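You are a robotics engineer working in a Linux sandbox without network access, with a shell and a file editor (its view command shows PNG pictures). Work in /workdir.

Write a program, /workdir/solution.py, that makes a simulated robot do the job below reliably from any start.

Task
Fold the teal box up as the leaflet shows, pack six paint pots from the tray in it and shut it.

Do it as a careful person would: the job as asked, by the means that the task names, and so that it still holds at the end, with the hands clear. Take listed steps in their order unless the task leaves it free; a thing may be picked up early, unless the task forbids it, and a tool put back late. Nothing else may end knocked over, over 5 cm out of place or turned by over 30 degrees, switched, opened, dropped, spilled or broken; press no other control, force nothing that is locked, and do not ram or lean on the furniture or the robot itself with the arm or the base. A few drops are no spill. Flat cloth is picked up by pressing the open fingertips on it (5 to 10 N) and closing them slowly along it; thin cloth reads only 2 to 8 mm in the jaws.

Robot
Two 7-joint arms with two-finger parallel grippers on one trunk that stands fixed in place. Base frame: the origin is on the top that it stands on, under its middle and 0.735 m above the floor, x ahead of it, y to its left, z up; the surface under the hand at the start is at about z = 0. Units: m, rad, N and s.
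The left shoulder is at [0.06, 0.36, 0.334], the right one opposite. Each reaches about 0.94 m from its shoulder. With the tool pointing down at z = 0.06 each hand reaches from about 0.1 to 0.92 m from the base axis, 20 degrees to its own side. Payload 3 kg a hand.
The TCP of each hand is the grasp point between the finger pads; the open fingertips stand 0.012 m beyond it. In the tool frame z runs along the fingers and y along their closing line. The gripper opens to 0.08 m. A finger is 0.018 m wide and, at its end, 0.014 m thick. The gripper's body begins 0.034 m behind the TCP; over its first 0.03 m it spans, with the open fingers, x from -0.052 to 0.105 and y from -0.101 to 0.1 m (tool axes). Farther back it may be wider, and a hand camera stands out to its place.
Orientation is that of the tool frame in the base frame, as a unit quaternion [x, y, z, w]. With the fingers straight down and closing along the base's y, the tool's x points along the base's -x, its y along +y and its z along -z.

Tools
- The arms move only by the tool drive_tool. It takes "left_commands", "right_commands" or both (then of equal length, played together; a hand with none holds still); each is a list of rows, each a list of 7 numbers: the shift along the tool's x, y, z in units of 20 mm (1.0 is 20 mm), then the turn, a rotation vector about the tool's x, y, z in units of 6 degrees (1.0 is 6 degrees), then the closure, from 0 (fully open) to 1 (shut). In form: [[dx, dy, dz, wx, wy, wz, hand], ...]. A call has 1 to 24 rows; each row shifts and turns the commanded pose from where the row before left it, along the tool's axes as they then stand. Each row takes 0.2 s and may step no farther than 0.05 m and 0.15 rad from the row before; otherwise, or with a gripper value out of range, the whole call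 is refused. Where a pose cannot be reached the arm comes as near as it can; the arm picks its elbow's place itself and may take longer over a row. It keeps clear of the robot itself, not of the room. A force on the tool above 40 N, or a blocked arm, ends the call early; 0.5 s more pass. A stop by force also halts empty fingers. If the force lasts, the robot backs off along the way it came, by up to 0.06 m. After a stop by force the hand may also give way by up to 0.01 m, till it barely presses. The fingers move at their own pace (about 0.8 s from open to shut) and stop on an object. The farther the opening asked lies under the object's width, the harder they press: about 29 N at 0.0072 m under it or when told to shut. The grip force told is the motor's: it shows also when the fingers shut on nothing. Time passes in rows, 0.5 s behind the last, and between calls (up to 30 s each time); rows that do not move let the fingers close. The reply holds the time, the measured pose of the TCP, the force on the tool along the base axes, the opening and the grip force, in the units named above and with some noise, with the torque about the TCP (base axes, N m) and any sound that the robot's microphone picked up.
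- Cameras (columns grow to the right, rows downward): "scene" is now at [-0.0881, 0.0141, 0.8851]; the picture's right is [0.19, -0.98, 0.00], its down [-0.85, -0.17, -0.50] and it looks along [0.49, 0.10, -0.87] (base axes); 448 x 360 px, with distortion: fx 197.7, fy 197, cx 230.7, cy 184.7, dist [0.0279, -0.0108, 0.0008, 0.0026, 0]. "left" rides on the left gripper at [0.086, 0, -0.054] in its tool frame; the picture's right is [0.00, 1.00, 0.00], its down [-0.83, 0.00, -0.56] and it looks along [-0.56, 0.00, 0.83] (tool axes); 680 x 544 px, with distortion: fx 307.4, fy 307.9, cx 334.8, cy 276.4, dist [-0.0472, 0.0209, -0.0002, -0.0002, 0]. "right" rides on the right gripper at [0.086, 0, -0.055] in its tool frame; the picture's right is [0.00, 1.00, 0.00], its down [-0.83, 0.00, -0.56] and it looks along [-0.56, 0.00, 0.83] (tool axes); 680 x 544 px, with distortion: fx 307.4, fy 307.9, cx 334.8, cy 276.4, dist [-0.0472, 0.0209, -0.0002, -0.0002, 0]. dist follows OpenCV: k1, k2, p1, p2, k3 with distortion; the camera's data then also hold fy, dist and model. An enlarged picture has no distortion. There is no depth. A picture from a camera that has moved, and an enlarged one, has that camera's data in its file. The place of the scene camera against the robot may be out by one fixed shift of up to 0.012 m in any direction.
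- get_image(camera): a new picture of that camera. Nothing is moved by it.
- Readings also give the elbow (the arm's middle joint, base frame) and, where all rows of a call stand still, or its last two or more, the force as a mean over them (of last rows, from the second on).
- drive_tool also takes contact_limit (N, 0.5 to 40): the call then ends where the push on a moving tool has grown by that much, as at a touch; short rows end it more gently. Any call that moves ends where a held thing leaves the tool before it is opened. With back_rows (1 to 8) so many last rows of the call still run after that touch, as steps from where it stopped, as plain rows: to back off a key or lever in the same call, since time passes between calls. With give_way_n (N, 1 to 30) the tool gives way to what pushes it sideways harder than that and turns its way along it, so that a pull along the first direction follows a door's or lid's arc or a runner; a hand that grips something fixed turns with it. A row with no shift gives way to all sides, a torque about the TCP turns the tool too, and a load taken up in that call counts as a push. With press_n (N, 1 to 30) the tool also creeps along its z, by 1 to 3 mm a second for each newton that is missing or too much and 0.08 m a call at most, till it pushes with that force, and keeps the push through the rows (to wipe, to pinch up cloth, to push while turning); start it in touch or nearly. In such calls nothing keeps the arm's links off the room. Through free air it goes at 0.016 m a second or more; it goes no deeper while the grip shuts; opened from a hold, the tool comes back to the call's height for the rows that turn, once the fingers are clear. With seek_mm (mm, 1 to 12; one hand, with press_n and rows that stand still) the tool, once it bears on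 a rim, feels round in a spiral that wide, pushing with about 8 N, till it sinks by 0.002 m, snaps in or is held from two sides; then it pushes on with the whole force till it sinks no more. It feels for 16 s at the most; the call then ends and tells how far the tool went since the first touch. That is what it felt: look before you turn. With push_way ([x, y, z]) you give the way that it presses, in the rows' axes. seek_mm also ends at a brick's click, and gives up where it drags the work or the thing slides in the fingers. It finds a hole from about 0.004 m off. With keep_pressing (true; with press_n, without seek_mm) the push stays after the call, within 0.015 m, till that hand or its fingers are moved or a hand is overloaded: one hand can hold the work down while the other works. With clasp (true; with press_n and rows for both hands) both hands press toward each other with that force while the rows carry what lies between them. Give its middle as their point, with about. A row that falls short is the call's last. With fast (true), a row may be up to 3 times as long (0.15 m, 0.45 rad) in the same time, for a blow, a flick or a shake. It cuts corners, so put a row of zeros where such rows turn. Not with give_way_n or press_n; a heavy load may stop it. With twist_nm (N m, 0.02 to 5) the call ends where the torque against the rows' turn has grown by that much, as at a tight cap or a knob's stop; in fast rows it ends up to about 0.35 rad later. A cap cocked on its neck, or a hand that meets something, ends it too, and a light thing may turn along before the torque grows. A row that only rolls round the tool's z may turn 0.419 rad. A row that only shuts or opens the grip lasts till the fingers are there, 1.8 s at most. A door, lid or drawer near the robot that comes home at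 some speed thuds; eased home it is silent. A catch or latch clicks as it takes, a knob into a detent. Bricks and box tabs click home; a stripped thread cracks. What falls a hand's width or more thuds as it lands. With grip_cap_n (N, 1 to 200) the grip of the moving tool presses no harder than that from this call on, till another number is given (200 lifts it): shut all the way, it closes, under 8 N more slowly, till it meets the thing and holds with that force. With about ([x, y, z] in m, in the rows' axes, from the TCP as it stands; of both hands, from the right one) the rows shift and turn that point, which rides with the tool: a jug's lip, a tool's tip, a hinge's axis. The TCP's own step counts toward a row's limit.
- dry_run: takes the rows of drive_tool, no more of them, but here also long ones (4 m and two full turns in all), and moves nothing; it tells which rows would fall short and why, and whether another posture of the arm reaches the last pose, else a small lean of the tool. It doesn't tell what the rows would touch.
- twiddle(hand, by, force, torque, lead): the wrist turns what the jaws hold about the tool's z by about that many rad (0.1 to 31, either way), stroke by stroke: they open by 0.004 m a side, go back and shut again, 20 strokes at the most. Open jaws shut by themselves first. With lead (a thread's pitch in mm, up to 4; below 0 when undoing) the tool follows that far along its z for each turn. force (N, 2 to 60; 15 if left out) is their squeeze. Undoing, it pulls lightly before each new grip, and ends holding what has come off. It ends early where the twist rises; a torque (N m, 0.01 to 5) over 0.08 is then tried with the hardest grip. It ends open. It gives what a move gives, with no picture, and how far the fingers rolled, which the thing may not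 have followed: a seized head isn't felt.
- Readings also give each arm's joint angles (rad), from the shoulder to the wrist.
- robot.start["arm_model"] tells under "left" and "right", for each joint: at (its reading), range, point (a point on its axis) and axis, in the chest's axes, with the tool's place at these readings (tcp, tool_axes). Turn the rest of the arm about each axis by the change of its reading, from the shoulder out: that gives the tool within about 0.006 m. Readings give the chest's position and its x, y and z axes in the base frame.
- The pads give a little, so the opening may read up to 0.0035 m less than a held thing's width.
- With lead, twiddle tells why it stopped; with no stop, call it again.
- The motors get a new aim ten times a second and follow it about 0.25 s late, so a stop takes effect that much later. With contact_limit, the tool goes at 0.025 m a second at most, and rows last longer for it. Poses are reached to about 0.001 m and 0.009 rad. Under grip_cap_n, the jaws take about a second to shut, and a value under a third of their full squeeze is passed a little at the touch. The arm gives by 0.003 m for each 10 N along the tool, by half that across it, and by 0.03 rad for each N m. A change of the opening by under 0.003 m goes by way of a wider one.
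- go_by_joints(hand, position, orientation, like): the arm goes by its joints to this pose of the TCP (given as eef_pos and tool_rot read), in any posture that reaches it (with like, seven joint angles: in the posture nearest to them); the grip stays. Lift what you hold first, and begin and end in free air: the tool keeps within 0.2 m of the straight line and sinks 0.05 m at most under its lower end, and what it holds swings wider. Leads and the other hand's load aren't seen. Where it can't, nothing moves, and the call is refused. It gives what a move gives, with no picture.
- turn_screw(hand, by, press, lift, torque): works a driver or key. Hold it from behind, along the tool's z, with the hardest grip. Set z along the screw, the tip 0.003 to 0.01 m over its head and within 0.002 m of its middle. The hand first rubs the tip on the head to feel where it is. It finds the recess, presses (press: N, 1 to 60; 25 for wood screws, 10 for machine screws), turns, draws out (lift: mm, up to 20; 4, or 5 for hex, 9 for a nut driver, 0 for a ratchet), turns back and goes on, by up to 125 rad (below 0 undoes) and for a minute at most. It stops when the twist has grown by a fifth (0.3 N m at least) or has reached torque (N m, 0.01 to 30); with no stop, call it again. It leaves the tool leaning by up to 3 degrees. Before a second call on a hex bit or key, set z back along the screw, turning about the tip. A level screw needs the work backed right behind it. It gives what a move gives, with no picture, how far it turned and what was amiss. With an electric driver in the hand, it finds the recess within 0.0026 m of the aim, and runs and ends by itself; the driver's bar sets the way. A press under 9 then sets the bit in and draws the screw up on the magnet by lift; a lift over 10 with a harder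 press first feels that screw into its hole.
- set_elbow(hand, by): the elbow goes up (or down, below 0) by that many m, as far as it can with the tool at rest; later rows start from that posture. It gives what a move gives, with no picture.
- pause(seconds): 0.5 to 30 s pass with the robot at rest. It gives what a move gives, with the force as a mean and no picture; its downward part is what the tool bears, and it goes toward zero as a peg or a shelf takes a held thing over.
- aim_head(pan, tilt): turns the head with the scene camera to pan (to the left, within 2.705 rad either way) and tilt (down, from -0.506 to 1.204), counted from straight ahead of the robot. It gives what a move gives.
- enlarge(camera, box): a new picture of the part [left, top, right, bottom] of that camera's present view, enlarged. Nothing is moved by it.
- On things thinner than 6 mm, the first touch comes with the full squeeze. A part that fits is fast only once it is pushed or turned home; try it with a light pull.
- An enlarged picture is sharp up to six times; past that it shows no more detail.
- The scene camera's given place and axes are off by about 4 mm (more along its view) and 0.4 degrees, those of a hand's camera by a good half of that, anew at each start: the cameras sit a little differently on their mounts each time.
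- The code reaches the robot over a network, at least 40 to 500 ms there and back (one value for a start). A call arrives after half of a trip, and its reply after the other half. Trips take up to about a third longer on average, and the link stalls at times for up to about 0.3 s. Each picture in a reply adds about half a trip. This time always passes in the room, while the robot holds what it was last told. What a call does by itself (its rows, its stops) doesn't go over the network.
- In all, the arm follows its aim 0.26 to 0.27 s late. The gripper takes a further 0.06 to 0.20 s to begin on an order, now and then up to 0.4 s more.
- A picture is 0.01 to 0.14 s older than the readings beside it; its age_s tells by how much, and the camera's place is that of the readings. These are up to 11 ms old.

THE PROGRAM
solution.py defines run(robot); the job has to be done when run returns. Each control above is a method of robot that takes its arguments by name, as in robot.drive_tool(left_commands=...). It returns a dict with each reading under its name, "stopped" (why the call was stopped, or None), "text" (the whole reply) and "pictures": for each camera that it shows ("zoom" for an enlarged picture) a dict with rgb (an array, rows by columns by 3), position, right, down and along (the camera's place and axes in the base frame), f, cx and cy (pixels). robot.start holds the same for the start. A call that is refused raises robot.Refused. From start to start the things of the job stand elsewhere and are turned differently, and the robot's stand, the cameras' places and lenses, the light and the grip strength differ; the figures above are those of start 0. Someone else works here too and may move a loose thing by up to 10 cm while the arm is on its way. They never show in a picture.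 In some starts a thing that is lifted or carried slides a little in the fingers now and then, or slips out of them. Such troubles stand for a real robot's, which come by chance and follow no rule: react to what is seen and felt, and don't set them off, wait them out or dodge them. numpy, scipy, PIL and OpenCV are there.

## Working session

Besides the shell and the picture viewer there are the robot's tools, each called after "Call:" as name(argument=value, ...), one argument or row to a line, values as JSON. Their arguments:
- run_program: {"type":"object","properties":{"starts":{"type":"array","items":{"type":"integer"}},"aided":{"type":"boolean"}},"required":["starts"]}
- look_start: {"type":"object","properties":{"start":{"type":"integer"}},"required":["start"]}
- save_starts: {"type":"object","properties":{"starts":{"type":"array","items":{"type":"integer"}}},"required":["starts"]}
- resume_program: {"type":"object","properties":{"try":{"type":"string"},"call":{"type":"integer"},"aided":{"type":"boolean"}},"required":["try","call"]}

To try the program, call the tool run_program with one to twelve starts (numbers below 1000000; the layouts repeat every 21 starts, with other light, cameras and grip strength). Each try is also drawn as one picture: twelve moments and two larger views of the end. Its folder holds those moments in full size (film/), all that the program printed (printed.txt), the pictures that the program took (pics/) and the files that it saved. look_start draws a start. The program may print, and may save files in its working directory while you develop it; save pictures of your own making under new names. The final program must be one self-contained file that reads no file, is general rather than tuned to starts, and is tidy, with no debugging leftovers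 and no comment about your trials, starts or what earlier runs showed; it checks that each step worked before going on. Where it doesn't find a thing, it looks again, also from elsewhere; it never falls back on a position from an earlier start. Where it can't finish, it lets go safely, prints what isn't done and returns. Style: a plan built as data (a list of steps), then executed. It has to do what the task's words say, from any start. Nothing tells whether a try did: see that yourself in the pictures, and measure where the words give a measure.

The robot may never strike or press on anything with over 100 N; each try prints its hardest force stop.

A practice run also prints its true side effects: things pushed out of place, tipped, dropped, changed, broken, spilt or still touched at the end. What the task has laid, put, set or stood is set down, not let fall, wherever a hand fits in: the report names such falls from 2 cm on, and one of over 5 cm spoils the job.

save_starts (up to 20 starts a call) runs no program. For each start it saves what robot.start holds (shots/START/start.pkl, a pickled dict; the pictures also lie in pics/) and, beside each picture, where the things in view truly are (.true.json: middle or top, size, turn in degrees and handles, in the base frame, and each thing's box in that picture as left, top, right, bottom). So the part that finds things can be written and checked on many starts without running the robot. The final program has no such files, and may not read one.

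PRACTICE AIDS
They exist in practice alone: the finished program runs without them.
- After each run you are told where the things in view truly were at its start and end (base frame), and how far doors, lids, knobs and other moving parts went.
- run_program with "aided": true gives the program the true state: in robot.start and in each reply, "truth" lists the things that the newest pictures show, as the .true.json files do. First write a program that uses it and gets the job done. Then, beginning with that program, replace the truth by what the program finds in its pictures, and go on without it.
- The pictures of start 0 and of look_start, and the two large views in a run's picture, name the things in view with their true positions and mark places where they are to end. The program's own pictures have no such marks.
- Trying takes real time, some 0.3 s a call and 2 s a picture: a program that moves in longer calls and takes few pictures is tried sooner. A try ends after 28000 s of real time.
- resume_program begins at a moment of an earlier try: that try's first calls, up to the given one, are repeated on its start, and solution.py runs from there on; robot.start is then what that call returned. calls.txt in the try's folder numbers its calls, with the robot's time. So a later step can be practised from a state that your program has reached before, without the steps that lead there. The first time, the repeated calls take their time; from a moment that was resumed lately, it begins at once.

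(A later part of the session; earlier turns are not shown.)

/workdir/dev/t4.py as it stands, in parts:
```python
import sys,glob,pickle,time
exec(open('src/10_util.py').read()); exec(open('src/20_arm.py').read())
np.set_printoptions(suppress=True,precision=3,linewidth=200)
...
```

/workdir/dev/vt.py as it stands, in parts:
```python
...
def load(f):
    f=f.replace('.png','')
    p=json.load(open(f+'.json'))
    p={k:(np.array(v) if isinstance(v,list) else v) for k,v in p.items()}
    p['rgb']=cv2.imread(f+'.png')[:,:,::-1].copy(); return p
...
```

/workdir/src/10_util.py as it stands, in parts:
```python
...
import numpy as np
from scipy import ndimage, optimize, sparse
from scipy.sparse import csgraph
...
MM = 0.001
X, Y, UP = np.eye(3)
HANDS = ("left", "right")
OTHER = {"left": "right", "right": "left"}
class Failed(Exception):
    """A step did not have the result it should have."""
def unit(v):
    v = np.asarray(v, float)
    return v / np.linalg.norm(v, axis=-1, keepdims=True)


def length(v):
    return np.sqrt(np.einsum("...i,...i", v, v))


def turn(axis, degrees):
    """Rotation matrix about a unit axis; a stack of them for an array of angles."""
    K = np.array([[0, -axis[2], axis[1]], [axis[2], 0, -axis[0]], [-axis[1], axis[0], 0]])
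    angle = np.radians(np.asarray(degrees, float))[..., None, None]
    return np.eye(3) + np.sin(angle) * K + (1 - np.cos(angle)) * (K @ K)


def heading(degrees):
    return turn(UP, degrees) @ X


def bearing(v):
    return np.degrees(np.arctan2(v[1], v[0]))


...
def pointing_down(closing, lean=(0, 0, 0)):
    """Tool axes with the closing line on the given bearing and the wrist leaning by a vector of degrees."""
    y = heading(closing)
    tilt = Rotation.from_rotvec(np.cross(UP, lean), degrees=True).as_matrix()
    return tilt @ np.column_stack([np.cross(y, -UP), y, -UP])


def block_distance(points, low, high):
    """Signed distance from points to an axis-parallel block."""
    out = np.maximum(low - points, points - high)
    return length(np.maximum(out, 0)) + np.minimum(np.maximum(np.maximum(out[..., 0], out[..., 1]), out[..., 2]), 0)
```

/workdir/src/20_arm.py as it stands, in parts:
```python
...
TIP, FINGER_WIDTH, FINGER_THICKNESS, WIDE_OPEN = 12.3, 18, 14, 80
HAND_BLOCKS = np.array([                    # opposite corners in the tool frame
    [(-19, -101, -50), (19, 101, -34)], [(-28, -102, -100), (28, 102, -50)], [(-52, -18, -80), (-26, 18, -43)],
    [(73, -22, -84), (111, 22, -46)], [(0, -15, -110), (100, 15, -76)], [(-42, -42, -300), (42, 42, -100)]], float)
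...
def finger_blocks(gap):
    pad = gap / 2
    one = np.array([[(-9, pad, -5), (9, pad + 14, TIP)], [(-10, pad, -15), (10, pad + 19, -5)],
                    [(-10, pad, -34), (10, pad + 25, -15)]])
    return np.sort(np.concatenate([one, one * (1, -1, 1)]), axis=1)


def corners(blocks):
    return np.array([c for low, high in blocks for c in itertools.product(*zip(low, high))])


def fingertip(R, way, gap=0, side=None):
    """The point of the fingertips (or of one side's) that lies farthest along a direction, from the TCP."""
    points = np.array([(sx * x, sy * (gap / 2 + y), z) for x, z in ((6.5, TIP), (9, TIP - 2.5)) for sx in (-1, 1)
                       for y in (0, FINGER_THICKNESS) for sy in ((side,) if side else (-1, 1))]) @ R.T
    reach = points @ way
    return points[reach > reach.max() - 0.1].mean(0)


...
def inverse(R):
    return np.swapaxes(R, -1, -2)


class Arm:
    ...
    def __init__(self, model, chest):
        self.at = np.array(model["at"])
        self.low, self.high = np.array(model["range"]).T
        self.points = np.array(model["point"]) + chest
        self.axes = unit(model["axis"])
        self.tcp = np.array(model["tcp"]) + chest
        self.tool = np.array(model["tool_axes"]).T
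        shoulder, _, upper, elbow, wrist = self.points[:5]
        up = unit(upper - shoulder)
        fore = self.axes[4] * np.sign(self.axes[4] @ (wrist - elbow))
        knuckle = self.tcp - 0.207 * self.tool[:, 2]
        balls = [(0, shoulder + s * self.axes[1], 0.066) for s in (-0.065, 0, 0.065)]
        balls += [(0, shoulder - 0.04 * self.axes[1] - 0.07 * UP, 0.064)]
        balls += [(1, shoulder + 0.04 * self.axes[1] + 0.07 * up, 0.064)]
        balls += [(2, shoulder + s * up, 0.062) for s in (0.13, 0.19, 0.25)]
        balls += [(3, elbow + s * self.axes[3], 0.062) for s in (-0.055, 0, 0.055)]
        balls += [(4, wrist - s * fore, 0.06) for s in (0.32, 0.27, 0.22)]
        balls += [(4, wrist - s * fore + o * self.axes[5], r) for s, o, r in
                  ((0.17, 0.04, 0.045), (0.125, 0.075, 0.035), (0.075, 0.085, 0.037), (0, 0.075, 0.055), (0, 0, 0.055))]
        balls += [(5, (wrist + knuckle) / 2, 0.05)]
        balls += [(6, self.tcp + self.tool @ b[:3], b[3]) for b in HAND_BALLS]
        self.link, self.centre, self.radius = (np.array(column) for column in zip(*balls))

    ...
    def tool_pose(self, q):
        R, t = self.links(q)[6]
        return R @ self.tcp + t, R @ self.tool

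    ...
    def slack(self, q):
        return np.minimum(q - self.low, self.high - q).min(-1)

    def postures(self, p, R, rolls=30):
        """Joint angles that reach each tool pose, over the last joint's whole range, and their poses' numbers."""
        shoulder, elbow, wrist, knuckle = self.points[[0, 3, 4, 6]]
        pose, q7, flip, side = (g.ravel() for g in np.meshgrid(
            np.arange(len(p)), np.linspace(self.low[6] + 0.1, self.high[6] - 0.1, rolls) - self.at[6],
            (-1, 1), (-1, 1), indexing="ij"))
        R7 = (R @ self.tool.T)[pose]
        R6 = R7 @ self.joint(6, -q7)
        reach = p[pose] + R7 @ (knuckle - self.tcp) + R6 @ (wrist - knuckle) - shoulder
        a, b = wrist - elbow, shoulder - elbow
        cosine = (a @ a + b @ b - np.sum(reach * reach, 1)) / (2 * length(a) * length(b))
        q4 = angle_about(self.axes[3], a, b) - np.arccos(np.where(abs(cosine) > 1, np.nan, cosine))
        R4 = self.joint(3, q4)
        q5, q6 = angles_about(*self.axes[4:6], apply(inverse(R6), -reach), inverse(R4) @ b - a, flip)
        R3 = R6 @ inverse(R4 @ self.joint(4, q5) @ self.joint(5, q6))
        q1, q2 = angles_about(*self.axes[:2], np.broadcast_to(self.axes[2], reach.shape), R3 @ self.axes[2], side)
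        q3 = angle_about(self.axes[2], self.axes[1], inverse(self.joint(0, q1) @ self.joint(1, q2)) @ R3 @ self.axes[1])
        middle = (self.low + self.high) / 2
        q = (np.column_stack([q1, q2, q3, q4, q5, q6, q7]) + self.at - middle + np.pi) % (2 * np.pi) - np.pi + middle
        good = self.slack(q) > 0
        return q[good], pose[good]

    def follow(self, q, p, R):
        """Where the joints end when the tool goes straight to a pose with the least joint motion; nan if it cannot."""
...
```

View /workdir/my/a.jpg

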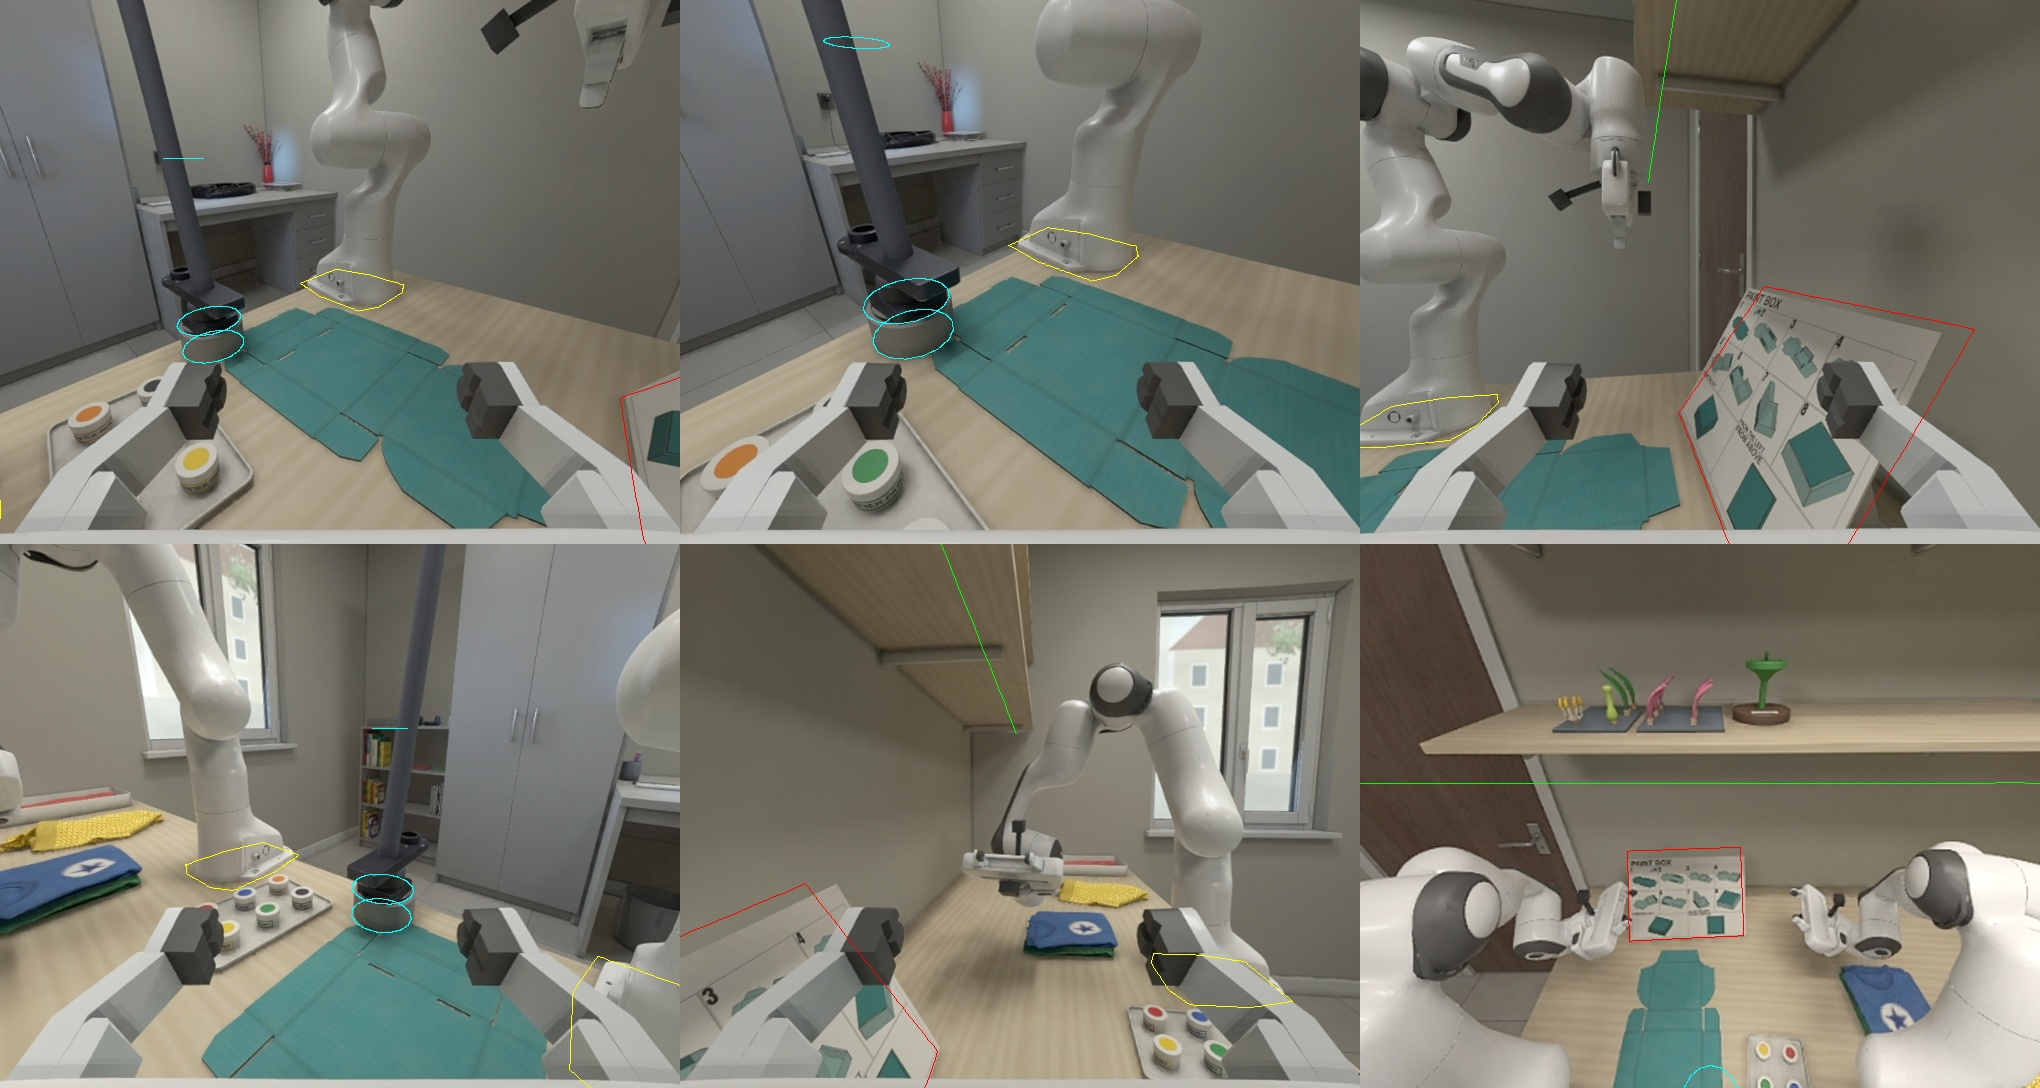

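```bash
cd /workdir && python3 - <<'EOF'
s=open('src/20_arm.py').read()
s=s.replace("""        balls += [(0, shoulder - 0.04 * self.axes[1] - 0.07 * UP, 0.064)]
        balls += [(1, shoulder + 0.04 * self.axes[1] + 0.07 * up, 0.064)]
""","""        balls += [(0, shoulder + s * self.axes[1] - 0.07 * UP, 0.064) for s in (-0.04, 0.04)]
        balls += [(1, shoulder + s * self.axes[1] + 0.07 * up, 0.064) for s in (-0.04, 0.04)]
""").replace("rolls=30","rolls=40")
open('src/20_arm.py','w').write(s)
EOF
cat > src/30_box.py <<'EOF'


# ---------------------------------------------------------------- the box and the things around it
# Box frame: origin under the middle of the base, x to the right side, y toward the lid.

CARD = 3.2
POT_RADIUS, POT_HEIGHT, TRAY_FLOOR = 19, 27, 4
TRAY_SIZE = np.array([0.22, 0.15, 0.012])
LEAFLET_SIZE, LEAFLET_SLANT = np.array([0.42, 0.193, 0.265]), 0.14

Panel = namedtuple("Panel", "parent hinge out reach outline")


def cut_blank():
    """The panels as they lie flat: the middle of each hinge, the way out to the free edge and the outline."""
    panels = {}

    def add(name, parent, hinge, out, outline):
        outline = np.array([(*corner, CARD / 2) for corner in outline])
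        hinge, out = np.array([*hinge, CARD / 2]), np.array([*out, 0.0])
        panels[name] = Panel(parent, hinge, out, ((outline - hinge) @ out).max(), outline)

    def across(name, parent, out, half):
        add(name, parent, (0, half[0][1]), (0, out), half + [(-x, y) for x, y in half[::-1]])

    across("base", None, 1, [(84, -76.5), (84, 76.5)])
    across("front wall", "base", -1, [(84, -76.5), (84, -127.5)])
    across("wall top", "front wall", -1, [(84, -127.5), (82, -134)])
    across("inner wall", "wall top", -1, [(80, -134), (77.5, -182)])
    across("back wall", "base", 1, [(83.5, 76.5), (83.5, 127.5)])
    across("lid", "back wall", 1, [(79.5, 127.5), (79.5, 270.5)])
    across("lid flap", "lid", 1, [(73, 270.5), (62, 312.5)])
    wing = [(79.5, 133), (88, 135), (97, 142), (107, 156), (114, 167), (121.5, 182), (121.5, 247), (79.5, 263)]
    ear = [(87, 73.2), (87, 131), (123, 131), (132.5, 112), (132.5, 73.2)]
    for side, sx in (("left", -1), ("right", 1)):
        add(f"{side} side", "base", (84 * sx, 0), (sx, 0),
            [(sx * x, y) for x, y in ((84, -73.2), (134.5, -73.2), (134.5, 73.2), (84, 73.2))])
        add(f"{side} lid wing", "lid", (79.5 * sx, 214.5), (sx, 0), [(sx * x, y) for x, y in wing])
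        for end, sy in (("front", -1), ("back", 1)):
            add(f"{side} {end} ear", f"{side} side", (84 * sx, 73.2 * sy), (0, sy), [(sx * x, sy * y) for x, y in ear])
    return panels


PANELS = cut_blank()


def along_outline(outline, spacing):
    return np.concatenate([np.linspace(a, b, int(np.ceil(length(b - a) / spacing)), endpoint=False)
                           for a, b in zip(outline, np.roll(outline, -1, 0))])


def cover(outline):
    middle = outline.mean(0)
    return np.concatenate([along_outline(middle + (outline - middle) * scale, spacing)
                           for scale, spacing in ((1, 8), (0.6, 15), (0.25, 20))])


PANEL_POINTS = {name: cover(panel.outline) for name, panel in PANELS.items()}

Way = namedtuple("Way", "p R gap speed folds")      # a tool pose to pass, and how the box is folded by then


class Box:
    """Where the box lies and how far each crease is folded, in degrees."""

    def __init__(self, x, y, yaw, folds=None):
        self.place = np.array([x, y, yaw], float)
        self.origin, self.axes = np.array([x, y, 0.0]), turn(UP, yaw)
        self.folds = dict(folds or {})

    def moved(self, place):
        return Box(*place, self.folds)

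    def folded(self, folds):
        return Box(*self.place, {**self.folds, **folds})

    def world(self, points):
        return self.origin + np.asarray(points) * MM @ self.axes.T

    def local(self, points):
        return (points - self.origin) @ self.axes / MM

    def way(self, p, R, gap=0, speed=0.12, folds=None):
        return Way(self.world(p), self.axes @ R, gap, speed, folds)

    def frames(self):
        frames = {None: (np.eye(3), np.zeros(3))}
        for name, panel in PANELS.items():
            R, t = frames[panel.parent]
            turned = R @ turn((panel.out[1], -panel.out[0], 0), self.folds.get(name, 0))
            frames[name] = turned, R @ panel.hinge + t - turned @ panel.hinge
        return frames

    def points(self):
        frames = self.frames()
        return self.world(np.concatenate([p @ frames[name][0].T + frames[name][1] for name, p in PANEL_POINTS.items()]))

    def raised_points(self):
        points = self.points()
        return points[points[:, 2] > 2 * CARD * MM]


def post_distance(points, x, y, radius, top):
    return np.maximum(np.hypot(points[..., 0] - x, points[..., 1] - y) - radius, points[..., 2] - top)


def in_frame(points, place):
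    return (points - (place[0], place[1], 0)) @ turn(UP, place[2])


class Room:
    """All that is to be kept clear of besides the box. Places are (x, y, yaw)."""

    def __init__(self, shoulders):
        self.shoulders = shoulders
        self.leaflet = None             # middle of its lower edge, its x along that edge and its y to its back
        self.tray = None
        self.pots = []                  # middles of their lids

    def robot_distance(self, points):
        parts = [post_distance(points, -0.015, 0, 0.03, 2), post_distance(points, 0, 0, 0.052, 0.08),
                 block_distance(points, (-0.09, -0.032, 0.06), (0.075, 0.032, 0.105))]
        for x, y, z in self.shoulders:
            parts += [post_distance(points, x, y, 0.072, z - 0.1),
                      block_distance(points, (x - 0.155, y - 0.095, -1), (x - 0.02, y + 0.095, 0.09))]
        return np.min(parts, axis=0)

    def leaflet_distance(self, points):
        p = in_frame(points, self.leaflet)
        width, depth, height = LEAFLET_SIZE
        return np.maximum(block_distance(p, (-width / 2, 0, -1), (width / 2, depth, height)),
                          p @ unit((0, -height, LEAFLET_SLANT)))

    def tray_distance(self, points):
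        return block_distance(in_frame(points, self.tray), -TRAY_SIZE * (0.5, 0.5, 100), TRAY_SIZE * (0.5, 0.5, 1))

    def bounds_distance(self, points):
        """The arms keep off the far wall, under its shelf and over whatever lies beyond the right arm."""
        return np.min([0.74 - points[..., 0], block_distance(points, (0.46, -2, 0.69), (2, 2, 2)),
                       block_distance(points, (0.14, -2, -1), (2, -0.33, 0.05))], axis=0)

    def distance(self, points):
        return np.min([self.robot_distance(points), self.leaflet_distance(points), self.bounds_distance(points)], axis=0)

    def pot_points(self, spare=None):
        rim = heading(np.arange(0, 360, 24)) * (POT_RADIUS - CARD / 2) * MM - CARD / 2 * MM * UP
        return np.concatenate([np.zeros((0, 3))] + [pot + rim for pot in self.pots if pot is not spare])
EOF
cat > src/50_rig.py <<'EOF'


# ---------------------------------------------------------------- driving the robot

class Rig:
    """Turns tool poses into the robot's rows, and keeps track of what each hand was last told."""

    def __init__(self, robot):
        self.robot, self.now, self.heard = robot, robot.start, ""
        self.aim = {hand: self.pose(hand) for hand in HANDS}
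        self.gap = {hand: min(self.opening(hand), WIDE_OPEN) for hand in HANDS}

    def pose(self, hand):
        return np.array(self.now[hand + "_eef_pos"]), Rotation.from_quat(self.now[hand + "_tool_rot"]).as_matrix()

    def joints(self, hand):
        return np.array(self.now[hand + "_joint angles"])

    def force(self, hand):
        return np.array(self.now.get(hand + "_mean force", self.now[hand + "_force"]))

    def opening(self, hand):
        return self.now[hand + "_opening"] / MM

    def take(self, reply, may_stop=False):
        self.now = reply
        self.heard += str(reply.get("sound", ""))
        if reply["stopped"]:
            self.aim = {hand: self.pose(hand) for hand in HANDS}
            if not may_stop:
                raise Failed(reply["stopped"])

    def row(self, hand, shift=(0, 0, 0), rotation=(0, 0, 0)):
        closure = np.clip(1 - self.gap[hand] / WIDE_OPEN, 0, 1)
        return [float(v) for v in (*np.divide(shift, 0.02), *np.degrees(rotation) / 6, closure)]

    def send(self, hand, rows, **options):
        for i in range(0, len(rows), 24):
            self.take(self.robot.drive_tool(**{hand + "_commands": rows[i:i + 24]}, **options),
                      may_stop="contact_limit" in options)
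            if self.now["stopped"]:
                return
        if "press_n" in options:
            self.aim[hand] = self.pose(hand)
        elif length(self.pose(hand)[0] - self.aim[hand][0]) > 0.014:
            self.aim[hand] = self.pose(hand)
            raise Failed(f"the {hand} hand fell short of its aim")

    def drive(self, hand, ways, rest=0, **options):
        rows = []
        for way in ways:
            p, R = self.aim[hand]
            self.aim[hand], self.gap[hand] = (way.p, way.R), way.gap
            rotation = Rotation.from_matrix(R.T @ way.R).as_rotvec()
            n = int(np.ceil(max(length(way.p - p) / (0.2 * way.speed), length(rotation) / 0.12, 0.5)))
            rows += [self.row(hand, (way.p - p) / n @ R @ Rotation.from_rotvec(rotation * i / n).as_matrix(), rotation / n)
                     for i in range(n)]
        self.send(hand, rows + [self.row(hand)] * rest, **options)

    def shift(self, hand, by, speed=0.12, **options):
        p, R = self.aim[hand]
        self.drive(hand, [Way(p + by, R, self.gap[hand], speed, None)], **options)

    def grip(self, hand, gap, **options):
        self.gap[hand] = gap
        self.send(hand, [self.row(hand)], **options)

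    def downward(self, hand):
        return [float(v) for v in -UP @ self.aim[hand][1]]

    def press(self, hand, newtons):
        self.send(hand, [self.row(hand)] * 3, press_n=newtons, push_way=self.downward(hand), keep_pressing=True)

    def swing(self, hand, q, p, R):
        self.take(self.robot.go_by_joints(hand=hand, position=p.tolist(), like=q.tolist(),
                                          orientation=Rotation.from_matrix(R).as_quat().tolist()))
        self.aim[hand] = p, R
        if length(self.pose(hand)[0] - p) > 0.01:
            self.aim[hand] = self.pose(hand)
            raise Failed(f"the {hand} arm did not reach its posture")
EOF
cat > src/60_planner.py <<'EOF'


# ---------------------------------------------------------------- choosing postures and routes

Path = namedtuple("Path", "ways cost note", defaults=(0, None))     # begins and ends in free air
Option = namedtuple("Option", "cost hand path q")                   # q: the joints at each way that names its folds


def penalty(room, least, plenty):
    return np.where(room >= least, (np.maximum(plenty - room, 0) / (plenty - least)) ** 2, np.inf)


def blocks_room(p, R, blocks, points):
    """How far the blocks of a tool keep from points on the middle of a card, for each of several tool poses."""
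    if not len(points):
        return np.ones(len(p))
    local = ((points - p[:, None]) @ R / MM).astype(np.float32)
    room = np.min([block_distance(local, low, high).min(1) for low, high in blocks.astype(np.float32)], axis=0)
    return (room - CARD / 2) * MM


class Planner:
    def __init__(self, arms, room):
        self.arms, self.room = arms, room
        self.radius = arms["left"].radius
        link = arms["left"].link
        self.inner, self.moving, self.outer = link < 3, link > 1, link > 4

    def between(self, a, b, ra=None, rb=None):
        """Least gap between each set of balls in a and each set in b."""
        ra, rb = self.radius if ra is None else ra, self.radius if rb is None else rb
        gaps = spatial.distance.cdist(a.reshape(-1, 3), b.reshape(-1, 3)).reshape(*a.shape[:2], *b.shape[:2])
        return ((gaps - rb).min(3) - ra[:, None]).min(1)

    def arm_room(self, hand, q):
        """How far the arm keeps from the room and from itself."""
        balls = self.arms[hand].balls(q)
        room = (self.room.distance(balls[:, self.moving]) - self.radius[self.moving]).min(1)
        own = length(balls[:, self.outer, None] - balls[:, None, self.inner]) - self.radius[self.inner]
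        return np.minimum(room, (own.min(2) - self.radius[self.outer]).min(1))

    def strain(self, hand, q):
        arm = self.arms[hand]
        cost = penalty(arm.slack(q), 0.04, 0.3) + penalty(q[:, 3], 0.75, 1.2)
        good = np.isfinite(cost)
        cost[good] += penalty(self.arm_room(hand, q[good]), 0.008, 0.045) + 0.08 * abs(q[good, 4]) + 0.03 * abs(q[good, 2])
        return cost

    def hand_cost(self, box, ways, pots, fingers):
        """What speaks against each of several tool poses, whichever arm takes it. All have the same folds."""
        p, R, gap = (np.array(column) for column in list(zip(*ways))[:3])
        points = box.folded(ways[0].folds).raised_points()
        body = p[:, None] + corners(HAND_BLOCKS) * MM @ inverse(R)
        room = np.minimum(body[..., 2] - CARD * MM, self.room.tray_distance(body)).min(1)
        good = room > 0
        room[good] = np.minimum(room[good], blocks_room(p[good], R[good], HAND_BLOCKS, np.vstack([points, pots])))
        for width in np.unique(gap):
            good = (gap == width) & (room > 0)
            blocks = finger_blocks(width)
            tips = p[good, None] + corners(blocks) * MM @ inverse(R[good])
            room[good] = np.min([room[good], self.room.tray_distance(tips).min(1), self.room.distance(tips).min(1) - 0.003,
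                                 blocks_room(p[good], R[good], blocks, np.vstack([points, pots]) if fingers else pots)], axis=0)
        return penalty(room, 0.0005, 0.008)

    def options(self, box, paths, hands=HANDS, fingers=False, keep=5, spare=None):
        """The paths that a hand can follow, each in its best postures, cheapest first."""
        keys = [[way for way in path.ways if way.folds is not None] for path in paths]
        pots = self.room.pot_points(spare)
        base = np.zeros(len(paths))
        for ways in zip(*keys):
            alive = np.flatnonzero(np.isfinite(base))
            if len(alive):
                base[alive] = np.maximum(base[alive], self.hand_cost(box, [ways[i] for i in alive], pots, fingers))
        base += [path.cost for path in paths]
        alive = np.flatnonzero(np.isfinite(base))
        P, R = (np.array([[way[k] for way in ways] for ways in keys]) for k in (0, 1))
        found = []
        for hand in hands:
            q, index = self.arms[hand].postures(P[alive, 0], R[alive, 0])
            index, cost = alive[index], self.strain(hand, q)
            order = np.lexsort((cost, index))
            rank = np.arange(len(order)) - np.searchsorted(index[order], index[order])
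            order = order[(rank < keep) & np.isfinite(cost[order])]
            Q, index, cost = [q[order]], index[order], cost[order]
            for t in range(1, P.shape[1]):
                Q.append(self.arms[hand].follow(np.where(np.isfinite(cost)[:, None], Q[-1], np.nan), P[index, t], R[index, t]))
                cost = np.maximum(cost, self.strain(hand, Q[-1]))
            found += [Option(c + base[i], hand, paths[i], q) for c, i, q in zip(cost, index, np.stack(Q, 1)) if c < np.inf]
        return sorted(found, key=lambda option: option.cost)

    def pairs(self, works, holds):
        """Pairs of a working and a holding option whose arms keep apart, cheapest first."""
        found = []
        for hand in HANDS:
            mine = [option for option in works if option.hand == hand][:60]
            theirs = [option for option in holds if option.hand != hand][:700]
            if not mine or not theirs:
                continue
            balls = self.arms[OTHER[hand]].balls(np.array([option.q[-1] for option in theirs]))
            for work in mine:
                cost = work.cost + np.array([option.cost for option in theirs])
                crowding, bound = np.zeros(len(theirs)), min([np.inf] + [pair[0] + 0.3 for pair in found])
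                for pose in self.arms[hand].balls(work.q)[::-1]:
                    alive = cost + crowding < bound
                    if alive.any():
                        crowding[alive] = np.maximum(crowding[alive], penalty(self.between(pose[None], balls[alive])[0], 0.012, 0.045))
                best = np.argmin(cost + crowding)
                if cost[best] + crowding[best] < bound:
                    found.append((cost[best] + crowding[best], work, theirs[best]))
        return sorted(found, key=lambda pair: pair[0])

    def route(self, hand, start, goal, other, points, gap):
        """Postures that lead from start to goal by straight joint moves, or None. other: the other arm's joints."""
        arm, other = self.arms[hand], self.arms[OTHER[hand]].balls(other[None])
        blocks = np.concatenate([HAND_BLOCKS, finger_blocks(gap), [[(-20, -20, 0), (20, 20, 30)]]])

        def rooms(q):
            p, R = arm.tool_pose(q)
            lowest = (p[:, None] + corners(blocks) * MM @ inverse(R))[..., 2].min(1)
            return np.column_stack([self.arm_room(hand, q), self.between(arm.balls(q), other)[:, 0],
                                    blocks_room(p, R, blocks, points), lowest - 0.03])

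        least = np.minimum(rooms(np.array([start, goal])).min(0) - 0.003, 0.022)
        if least[1] < 0.002:
            return None

        def clear(a, b):
            return (rooms(np.linspace(a, b, 3 + int(length(b - a) / 0.07))) > least).all()

        if clear(start, goal):
            return [goal]
        rng = np.random.default_rng(0)
        p, R = arm.tool_pose(np.array([start, goal]))
        end = rng.integers(2, size=80)
        lifted = arm.follow(np.array([start, goal])[end], p[end] + rng.uniform((-0.1, -0.15, 0), (0.1, 0.15, 0.2), (80, 3)), R[end])
        between = start + rng.uniform(0, 1, (400, 1)) * (goal - start) + rng.normal(0, 0.4, (400, 7))
        nodes = np.vstack([lifted, between])
        nodes = nodes[arm.slack(nodes) > 0.08]
        nodes = nodes[(rooms(nodes) > 0.022).all(1) & (arm.tool_pose(nodes)[1][:, 2, 2] < -0.6)]
        nodes = np.vstack([start, goal, nodes[:150]])
        cost = spatial.distance.cdist(nodes, nodes) + 0.5
        cost[0, 1], checked = np.inf, set()
        for _ in range(300):
            before = csgraph.dijkstra(cost, indices=0, return_predecessors=True)[1]
            if before[1] < 0:
                break
            chain = [1]
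            while chain[0]:
                chain.insert(0, before[chain[0]])
            for edge in zip(chain, chain[1:]):
                if edge not in checked and not clear(*nodes[list(edge)]):
                    cost[edge] = np.inf
                    break
                checked.add(edge)
            else:
                return list(nodes[chain[1:]])
        return None
EOF
sed -i 's/from scipy import ndimage, optimize, sparse/from scipy import ndimage, optimize, sparse, spatial/' src/10_util.py
```

```text
(no output)
```

```bash
cd /workdir && python3 - <<'EOF'
s=open('src/60_planner.py').read()
s=s.replace('''Path = namedtuple("Path", "ways cost note", defaults=(0, None))     # begins and ends in free air''','''Path = namedtuple("Path", "legs cost")                  # lists of ways, from free air to free air''')
s=s.replace('''Option = namedtuple("Option", "cost hand path q")                   #''','''Option = namedtuple("Option", "cost hand path q")       #''')
s=s.replace("points = box.folded(ways[0].folds).raised_points()","points = np.concatenate([box.folded(folds).raised_points() for folds in ways[0].folds])")
s=s.replace("[[way for way in path.ways if way.folds is not None] for path in paths]","[[way for leg in path.legs for way in leg if way.folds] for path in paths]")
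open('src/60_planner.py','w').write(s)
s=open('src/30_box.py').read()
s=s.replace("and how the box is folded by then","and the states that the box may then be in")
open('src/30_box.py','w').write(s)
EOF
cat > src/70_moves.py <<'EOF'


# ---------------------------------------------------------------- the ways to make each move

AS_IT_IS = [{}]
HOVER = 85                      # height of the fingertips between moves
SKIM = 0.7                      # their height over the table when they catch a flat edge


def spring_back(degrees):
    """Where a crease comes to rest after it was folded so far."""
    return max(0.0, 0.6 * (degrees - 15))


def above(p, height=HOVER + TIP):
    return np.array([p[0], p[1], height])


def lean_cost(lean):
    return 0.5 * (length(lean) / 30) ** 2


def hold_paths(box, area, states, spot_cost, rng, count=1500):
    """A fingertip presses somewhere on a rectangle of flat card, clear of the panels in all the given states."""
    paths = []
    for _ in range(count):
        spot = np.append(rng.uniform(*area), CARD)
        lean = heading(rng.uniform(0, 360)) * rng.uniform(0, 32)
        R = pointing_down(rng.uniform(0, 360), lean)
        gap = WIDE_OPEN if abs(R[2, 1]) > 0.1 and rng.random() < 0.5 else 0
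        p = spot - fingertip(R, -UP, gap)
        down = [box.way(above(p, p[2] + HOVER), R, gap, folds=AS_IT_IS), box.way(p + 30 * UP, R, gap, folds=AS_IT_IS),
                box.way(p + 10 * UP, R, gap), box.way(p + 3 * UP, R, gap, 0.02)]
        paths.append(Path([down, [box.way(p, R, gap, folds=states)]], spot_cost(spot) + lean_cost(lean)))
    return paths


def on_arc(panel, angle, radius, along, under):
    """A point at a radius from a flat-lying hinge, so far under the middle plane of the panel folded by angle."""
    R = turn(np.cross(panel.out, UP), angle)
    return panel.hinge + along * np.cross(panel.out, UP) + R @ (radius * panel.out - under * UP)


def facing(panel, skews, side_leans, out_leans):
    """Tool axes whose closing line points about across a hinge, each with its cost."""
    for half, skew, side, out in itertools.product((0, 180), skews, side_leans, out_leans):
        lean = side * np.cross(panel.out, UP) + out * panel.out
        yield pointing_down(bearing(panel.out) + half + skew, lean), lean_cost(lean) + 0.2 * bool(skew)


def pry_paths(box, name, places, to=65, bite=3.5, gap=0, out_leans=(0,), side_leans=(0, -15, 15, -28, 28)):
    """A fingertip bites the free edge of a flat panel and leads it up around its hinge."""
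    panel, paths = PANELS[name], []
    for (R, cost), along in itertools.product(facing(panel, (0,), side_leans, out_leans), places):
        edge = fingertip(R, -panel.out - 0.5 * UP, gap, np.sign(R[:, 1] @ panel.out) if gap else None)
        under = CARD / 2 - SKIM - edge[2] + fingertip(R, -UP, gap)[2]
        low, free = (on_arc(panel, a, panel.reach + r, along, under) - edge for a, r in ((0, 7), (to - 15, 12)))
        down = [box.way(above(low), R, gap, folds=AS_IT_IS), box.way(low + 10 * UP, R, gap),
                box.way(low + 2.5 * UP, R, gap, 0.02)]
        lift = [box.way(on_arc(panel, a, panel.reach - bite, along, under) - edge, R, gap, 0.04 if a else 0.012,
                        [{name: a}] if a == to else None) for a in np.linspace(0, to, 10)]
        leave = [box.way(free, R, gap, 0.05), box.way(above(free), R, gap)]
        paths.append(Path([down, [box.way(low, R, gap, 0.005, AS_IT_IS)], lift[:1], lift[1:], leave], cost))
    return paths


def sweep_paths(box, name, places, to):
    """A fingertip gets behind a half-raised panel, folds it well past upright and lets it come back."""
    panel, start, paths = PANELS[name], box.folds[name], []
    for (R, cost), along in itertools.product(facing(panel, (0, 45, 90, 135), (0, -22, 22), (0, 15)), places):
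        edge = fingertip(R, -panel.out - UP)

        def at(angle):
            if angle < 90:
                return on_arc(panel, angle, panel.reach, along, CARD / 2) - 10 * UP - edge
            return on_arc(panel, angle, panel.reach - 10, along, CARD / 2) - edge

        first, last = at(start) + 14 * panel.out, at(spring_back(to) - 12)
        down = [box.way(above(first), R, folds=AS_IT_IS), box.way(first, R, folds=AS_IT_IS)]
        fold = [box.way(at(a), R, 0, 0.05 if i < 11 else 0.015, [{name: a}] if i in (6, 12) else None)
                for i, a in enumerate(np.linspace(start, to, 13))]
        back = [box.way(at(a), R, 0, 0.06) for a in np.linspace(to, spring_back(to) - 12, 6)[1:]]
        paths.append(Path([down, fold, back, [box.way(above(last + 10 * panel.out), R)]], cost))
    return paths


def ear_paths(box, name, to=150):
    """With the jaws wide open, one pad pushes an upright ear around its hinge, low down so the side stays put."""
    panel, paths = PANELS[name], []
    inward = -np.sign(panel.hinge[0]) * X

    def along(angle):
        return np.cos(np.radians(angle)) * panel.out + np.sin(np.radians(angle)) * inward

    for square, half, lean, toward in itertools.product((40, 60), (0, 180), (0, 10, 20), (30, 75, 120)):
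        if not lean and toward != 75:
            continue
        push = along(square + 90)
        R = pointing_down(bearing(push) + half, -lean * along(toward + 90))
        side = -np.sign(R[:, 1] @ push)
        height = 9.5 - 0.2 * lean - fingertip(R, -UP, WIDE_OPEN)[2]

        def at(angle, spare=0):
            push = along(angle + 90)
            touch = panel.hinge + 42 * along(angle) - (CARD / 2 + spare) * push
            middle = R @ (0, side * (WIDE_OPEN + FINGER_THICKNESS) / 2, TIP)
            return above(touch - middle - push * (push @ (fingertip(R, push, WIDE_OPEN, side) - middle)), height)

        first, last = at(0, 18), at(spring_back(to) - 18)
        down = [box.way(above(first, height + HOVER), R, WIDE_OPEN, folds=AS_IT_IS), box.way(first, R, WIDE_OPEN, 0.08, AS_IT_IS)]
        fold = [box.way(at(a), R, WIDE_OPEN, 0.05, [{name: a}] if i in (5, 10, 14) else None)
                for i, a in enumerate(np.linspace(0, to, 15))]
        back = [box.way(at(a), R, WIDE_OPEN, 0.07) for a in np.linspace(to, spring_back(to) - 18, 7)[1:]]
        paths.append(Path([down, fold, back, [box.way(above(last, height + HOVER), R, WIDE_OPEN)]], lean_cost(lean * X)))
    return paths


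ROLL_OVER = [   # leading corner of the inner finger (y, z), the front wall's fold and that of each crease over it
    (-174, 16, 5, 10), (-163, 38, 20, 12), (-150, 54, 28, 15), (-135, 66, 36, 17), (-118, 76, 46, 19),
    (-100, 80, 55, 21), (-78, 80, 70, 26), (-52, 76, 85, 32), (-30, 68, 90, 38), (-26, 59, 90, 45)]
ROLL_DOWN = [   # pad of the inner finger (y, z) and the gap between the pads
    (-40, 40, 56), (-48, 38, 56), (-40, 38, 39), (-40, 28, 39), (-45, 27, 39), (-50, 27, 29), (-50, 14, 29), (-59, 13, 29)]


def rolled(wall, top):
    return {"front wall": wall, "wall top": top, "inner wall": top}


def roll_paths(box):
    """One finger pushes the front up and the inner wall over and down, while the other backs the front wall."""
    paths, wide = [], ROLL_DOWN[0][2]
    for (R, cost), x in itertools.product(facing(PANELS["front wall"], (0,), (0, -12, 12), (0,)), (-45, -20, 0, 20, 45)):
        def at(y, z, gap, **more):
            return box.way(np.array([x, y - gap / 2, z]) - TIP * R[:, 2], R, gap, **more)

        down = [at(-206, z, wide, folds=AS_IT_IS) for z in (HOVER, 6)]
        over = [at(y - FINGER_THICKNESS, z, wide, speed=0.04, folds=None if i % 3 else [rolled(wall, top)])
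                for i, (y, z, wall, top) in enumerate(ROLL_OVER)]
        tuck = [at(*step, speed=0.02) for step in ROLL_DOWN]
        y, z, gap = ROLL_DOWN[-1]
        paths.append(Path([down, over, tuck, [at(y, z, gap, folds=[rolled(90, 90)]), at(y, HOVER, gap)]], cost))
    return paths
EOF
cat > dev/env.py <<'EOF'
import sys,glob,pickle,time,json,os
os.chdir('/workdir')
for f in sorted(glob.glob('/workdir/src/*.py')): exec(compile(open(f).read(),f,'exec'))
np.set_printoptions(suppress=True,precision=3,linewidth=200)
def start(i): return pickle.load(open(f'shots/{i}/start.pkl','rb'))
def things(i):
    T=[]
    for c in ('scene','left','right'):
        for t in json.load(open(f'shots/{i}/pics/000_{c}.true.json'))['things']:
            if 'centre' in t and not any(u['name']==t['name'] and u['centre']==t['centre'] for u in T): T.append(t)
    return T
exec(open('dev/truthroom.py').read())
def world(i):
    s=start(i); arms={h:Arm(s['arm_model'][h],np.array([0,0,0.334])) for h in HANDS}
    room=Room([a.points[0] for a in arms.values()]); T=things(i); fill_room(room,T)
    t=[t for t in T if t['name']=='teal box'][0]
    return Planner(arms,room),Box(*t['centre'][:2],t['yaw'])
EOF
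cat > dev/truthroom.py <<'EOF'
def fill_room(room,T):
    for t in T:
        if t['name']=='box leaflet':
            room.leaflet=np.r_[(t['centre']-heading(t['yaw']+90)*0.0965)[:2],t['yaw']]
    room.pots=[np.r_[t['centre'][:2],0.031] for t in T if t['name']=='paint pot']
    P=np.array(room.pots)[:,:2]; m=P.mean(0); room.tray=np.r_[m,bearing(np.linalg.svd(P-m)[2][0])]
EOF
cat > dev/t6.py <<'EOF'
exec(open('/workdir/dev/env.py').read())
pl,b0=world(int(sys.argv[1])); box=Box(*map(float,sys.argv[2:5])); rng=np.random.default_rng(0)
def desc(o):
    w=o.path.legs[1][0]; R=box.axes.T@w.R
    return '%s c%.2f p%s cam%.0f lean%s gap%d'%(o.hand[0],o.cost,np.round(box.local(w.p)[:2]),bearing(R[:,0]),np.round(np.degrees(-R[:2,2])),w.gap)
def test(tag,paths,area,states):
    t=time.time(); W=pl.options(box,paths); t1=time.time()
    H=pl.options(box,hold_paths(box,area,states,lambda s:0,rng),hands={OTHER[o.hand] for o in W},fingers=True,keep=2); t2=time.time()
    P=pl.pairs(W,H)
    print('%-22s'%tag,len(W),len(H),'t %.1f %.1f %.1f'%(t1-t,t2-t1,time.time()-t2),*(['%.2f'%P[0][0],desc(P[0][1]),'|',desc(P[0][2])] if P else ['NONE']),flush=True)
for n,area in (('left side',((-65,-62),(50,62))),('right side',((-50,-62),(65,62)))):
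    test('pry '+n,pry_paths(box,n,(-55,-25,0,25,55)),area,[{n:a} for a in (30,65)]); box.folds[n]=30
    test('sweep '+n,sweep_paths(box,n,(-55,0,55),142),area,[{n:a} for a in (60,90,120,142)]); box.folds[n]=80
for n in ('left front ear','right front ear','left back ear','right back ear'):
    test(n,ear_paths(box,n),((-65,-170),(65,260)),[{n:a} for a in (0,40,80,120,150)]); box.folds[n]=80
n='inner wall'
test('pry front',pry_paths(box,n,(-18,0,18)),((-65,-62),(65,260)),[{n:65}]); box.folds[n]=20
test('roll',roll_paths(box),((-65,-10),(65,45)),[rolled(90,45),rolled(90,90)])
EOF
python3 dev/t6.py 11 0.30 0.19 -15
```

```text
pry left side          103 4179 t 0.1 1.9 0.4 0.36 r c0.10 p[-156.  -55.] cam-90 lean[-0. -0.] gap0 | l c0.24 p[74. 81.] cam159 lean[-4. -8.] gap80
sweep left side        169 1858 t 0.1 1.1 0.2 0.42 r c0.10 p[-143.  -55.] cam-90 lean[-0. -0.] gap0 | l c0.30 p[45. 71.] cam40 lean[ 0. -4.] gap0
pry right side         394 2831 t 0.1 1.5 0.7 0.80 l c0.69 p[155.  25.] cam90 lean[-0. -0.] gap0 | r c0.01 p[-12. -71.] cam-150 lean[-1.  0.] gap0
sweep right side       880 957 t 0.2 1.1 0.3 0.66 l c0.34 p[138.  55.] cam180 lean[15. -0.] gap0 | r c0.11 p[ -30. -111.] cam172 lean[ 0. 13.] gap80
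left front ear         49 2167 t 0.0 1.6 0.2 0.77 r c0.65 p[-71. -79.] cam152 lean[ 10. -17.] gap80 | l c0.12 p[ 56. 243.] cam176 lean[11.  2.] gap0
right front ear        30 2119 t 0.0 1.6 0.2 0.88 r c0.78 p[ 71. -79.] cam28 lean[-10. -17.] gap80 | l c0.10 p[ 77. 245.] cam-109 lean[-2. -0.] gap0
left back ear          37 1796 t 0.0 1.5 0.2 1.20 r c0.90 p[-60.  87.] cam-130 lean[5. 9.] gap80 | l c0.30 p[-15. 259.] cam47 lean[5. 3.] gap0
right back ear         26 1481 t 0.0 1.5 0.1 1.00 l c0.98 p[71. 79.] cam-28 lean[-10.  17.] gap80 | r c0.02 p[  37. -160.] cam-91 lean[-3.  2.] gap0
pry front              212 1728 t 0.0 1.2 0.4 0.13 r c0.00 p[  18. -203.] cam0 lean[-0. -0.] gap0 | l c0.13 p[ 56. 222.] cam-57 lean[ 7. 11.] gap0
roll                   0 0 t 0.0 0.8 0.0 NONE
```

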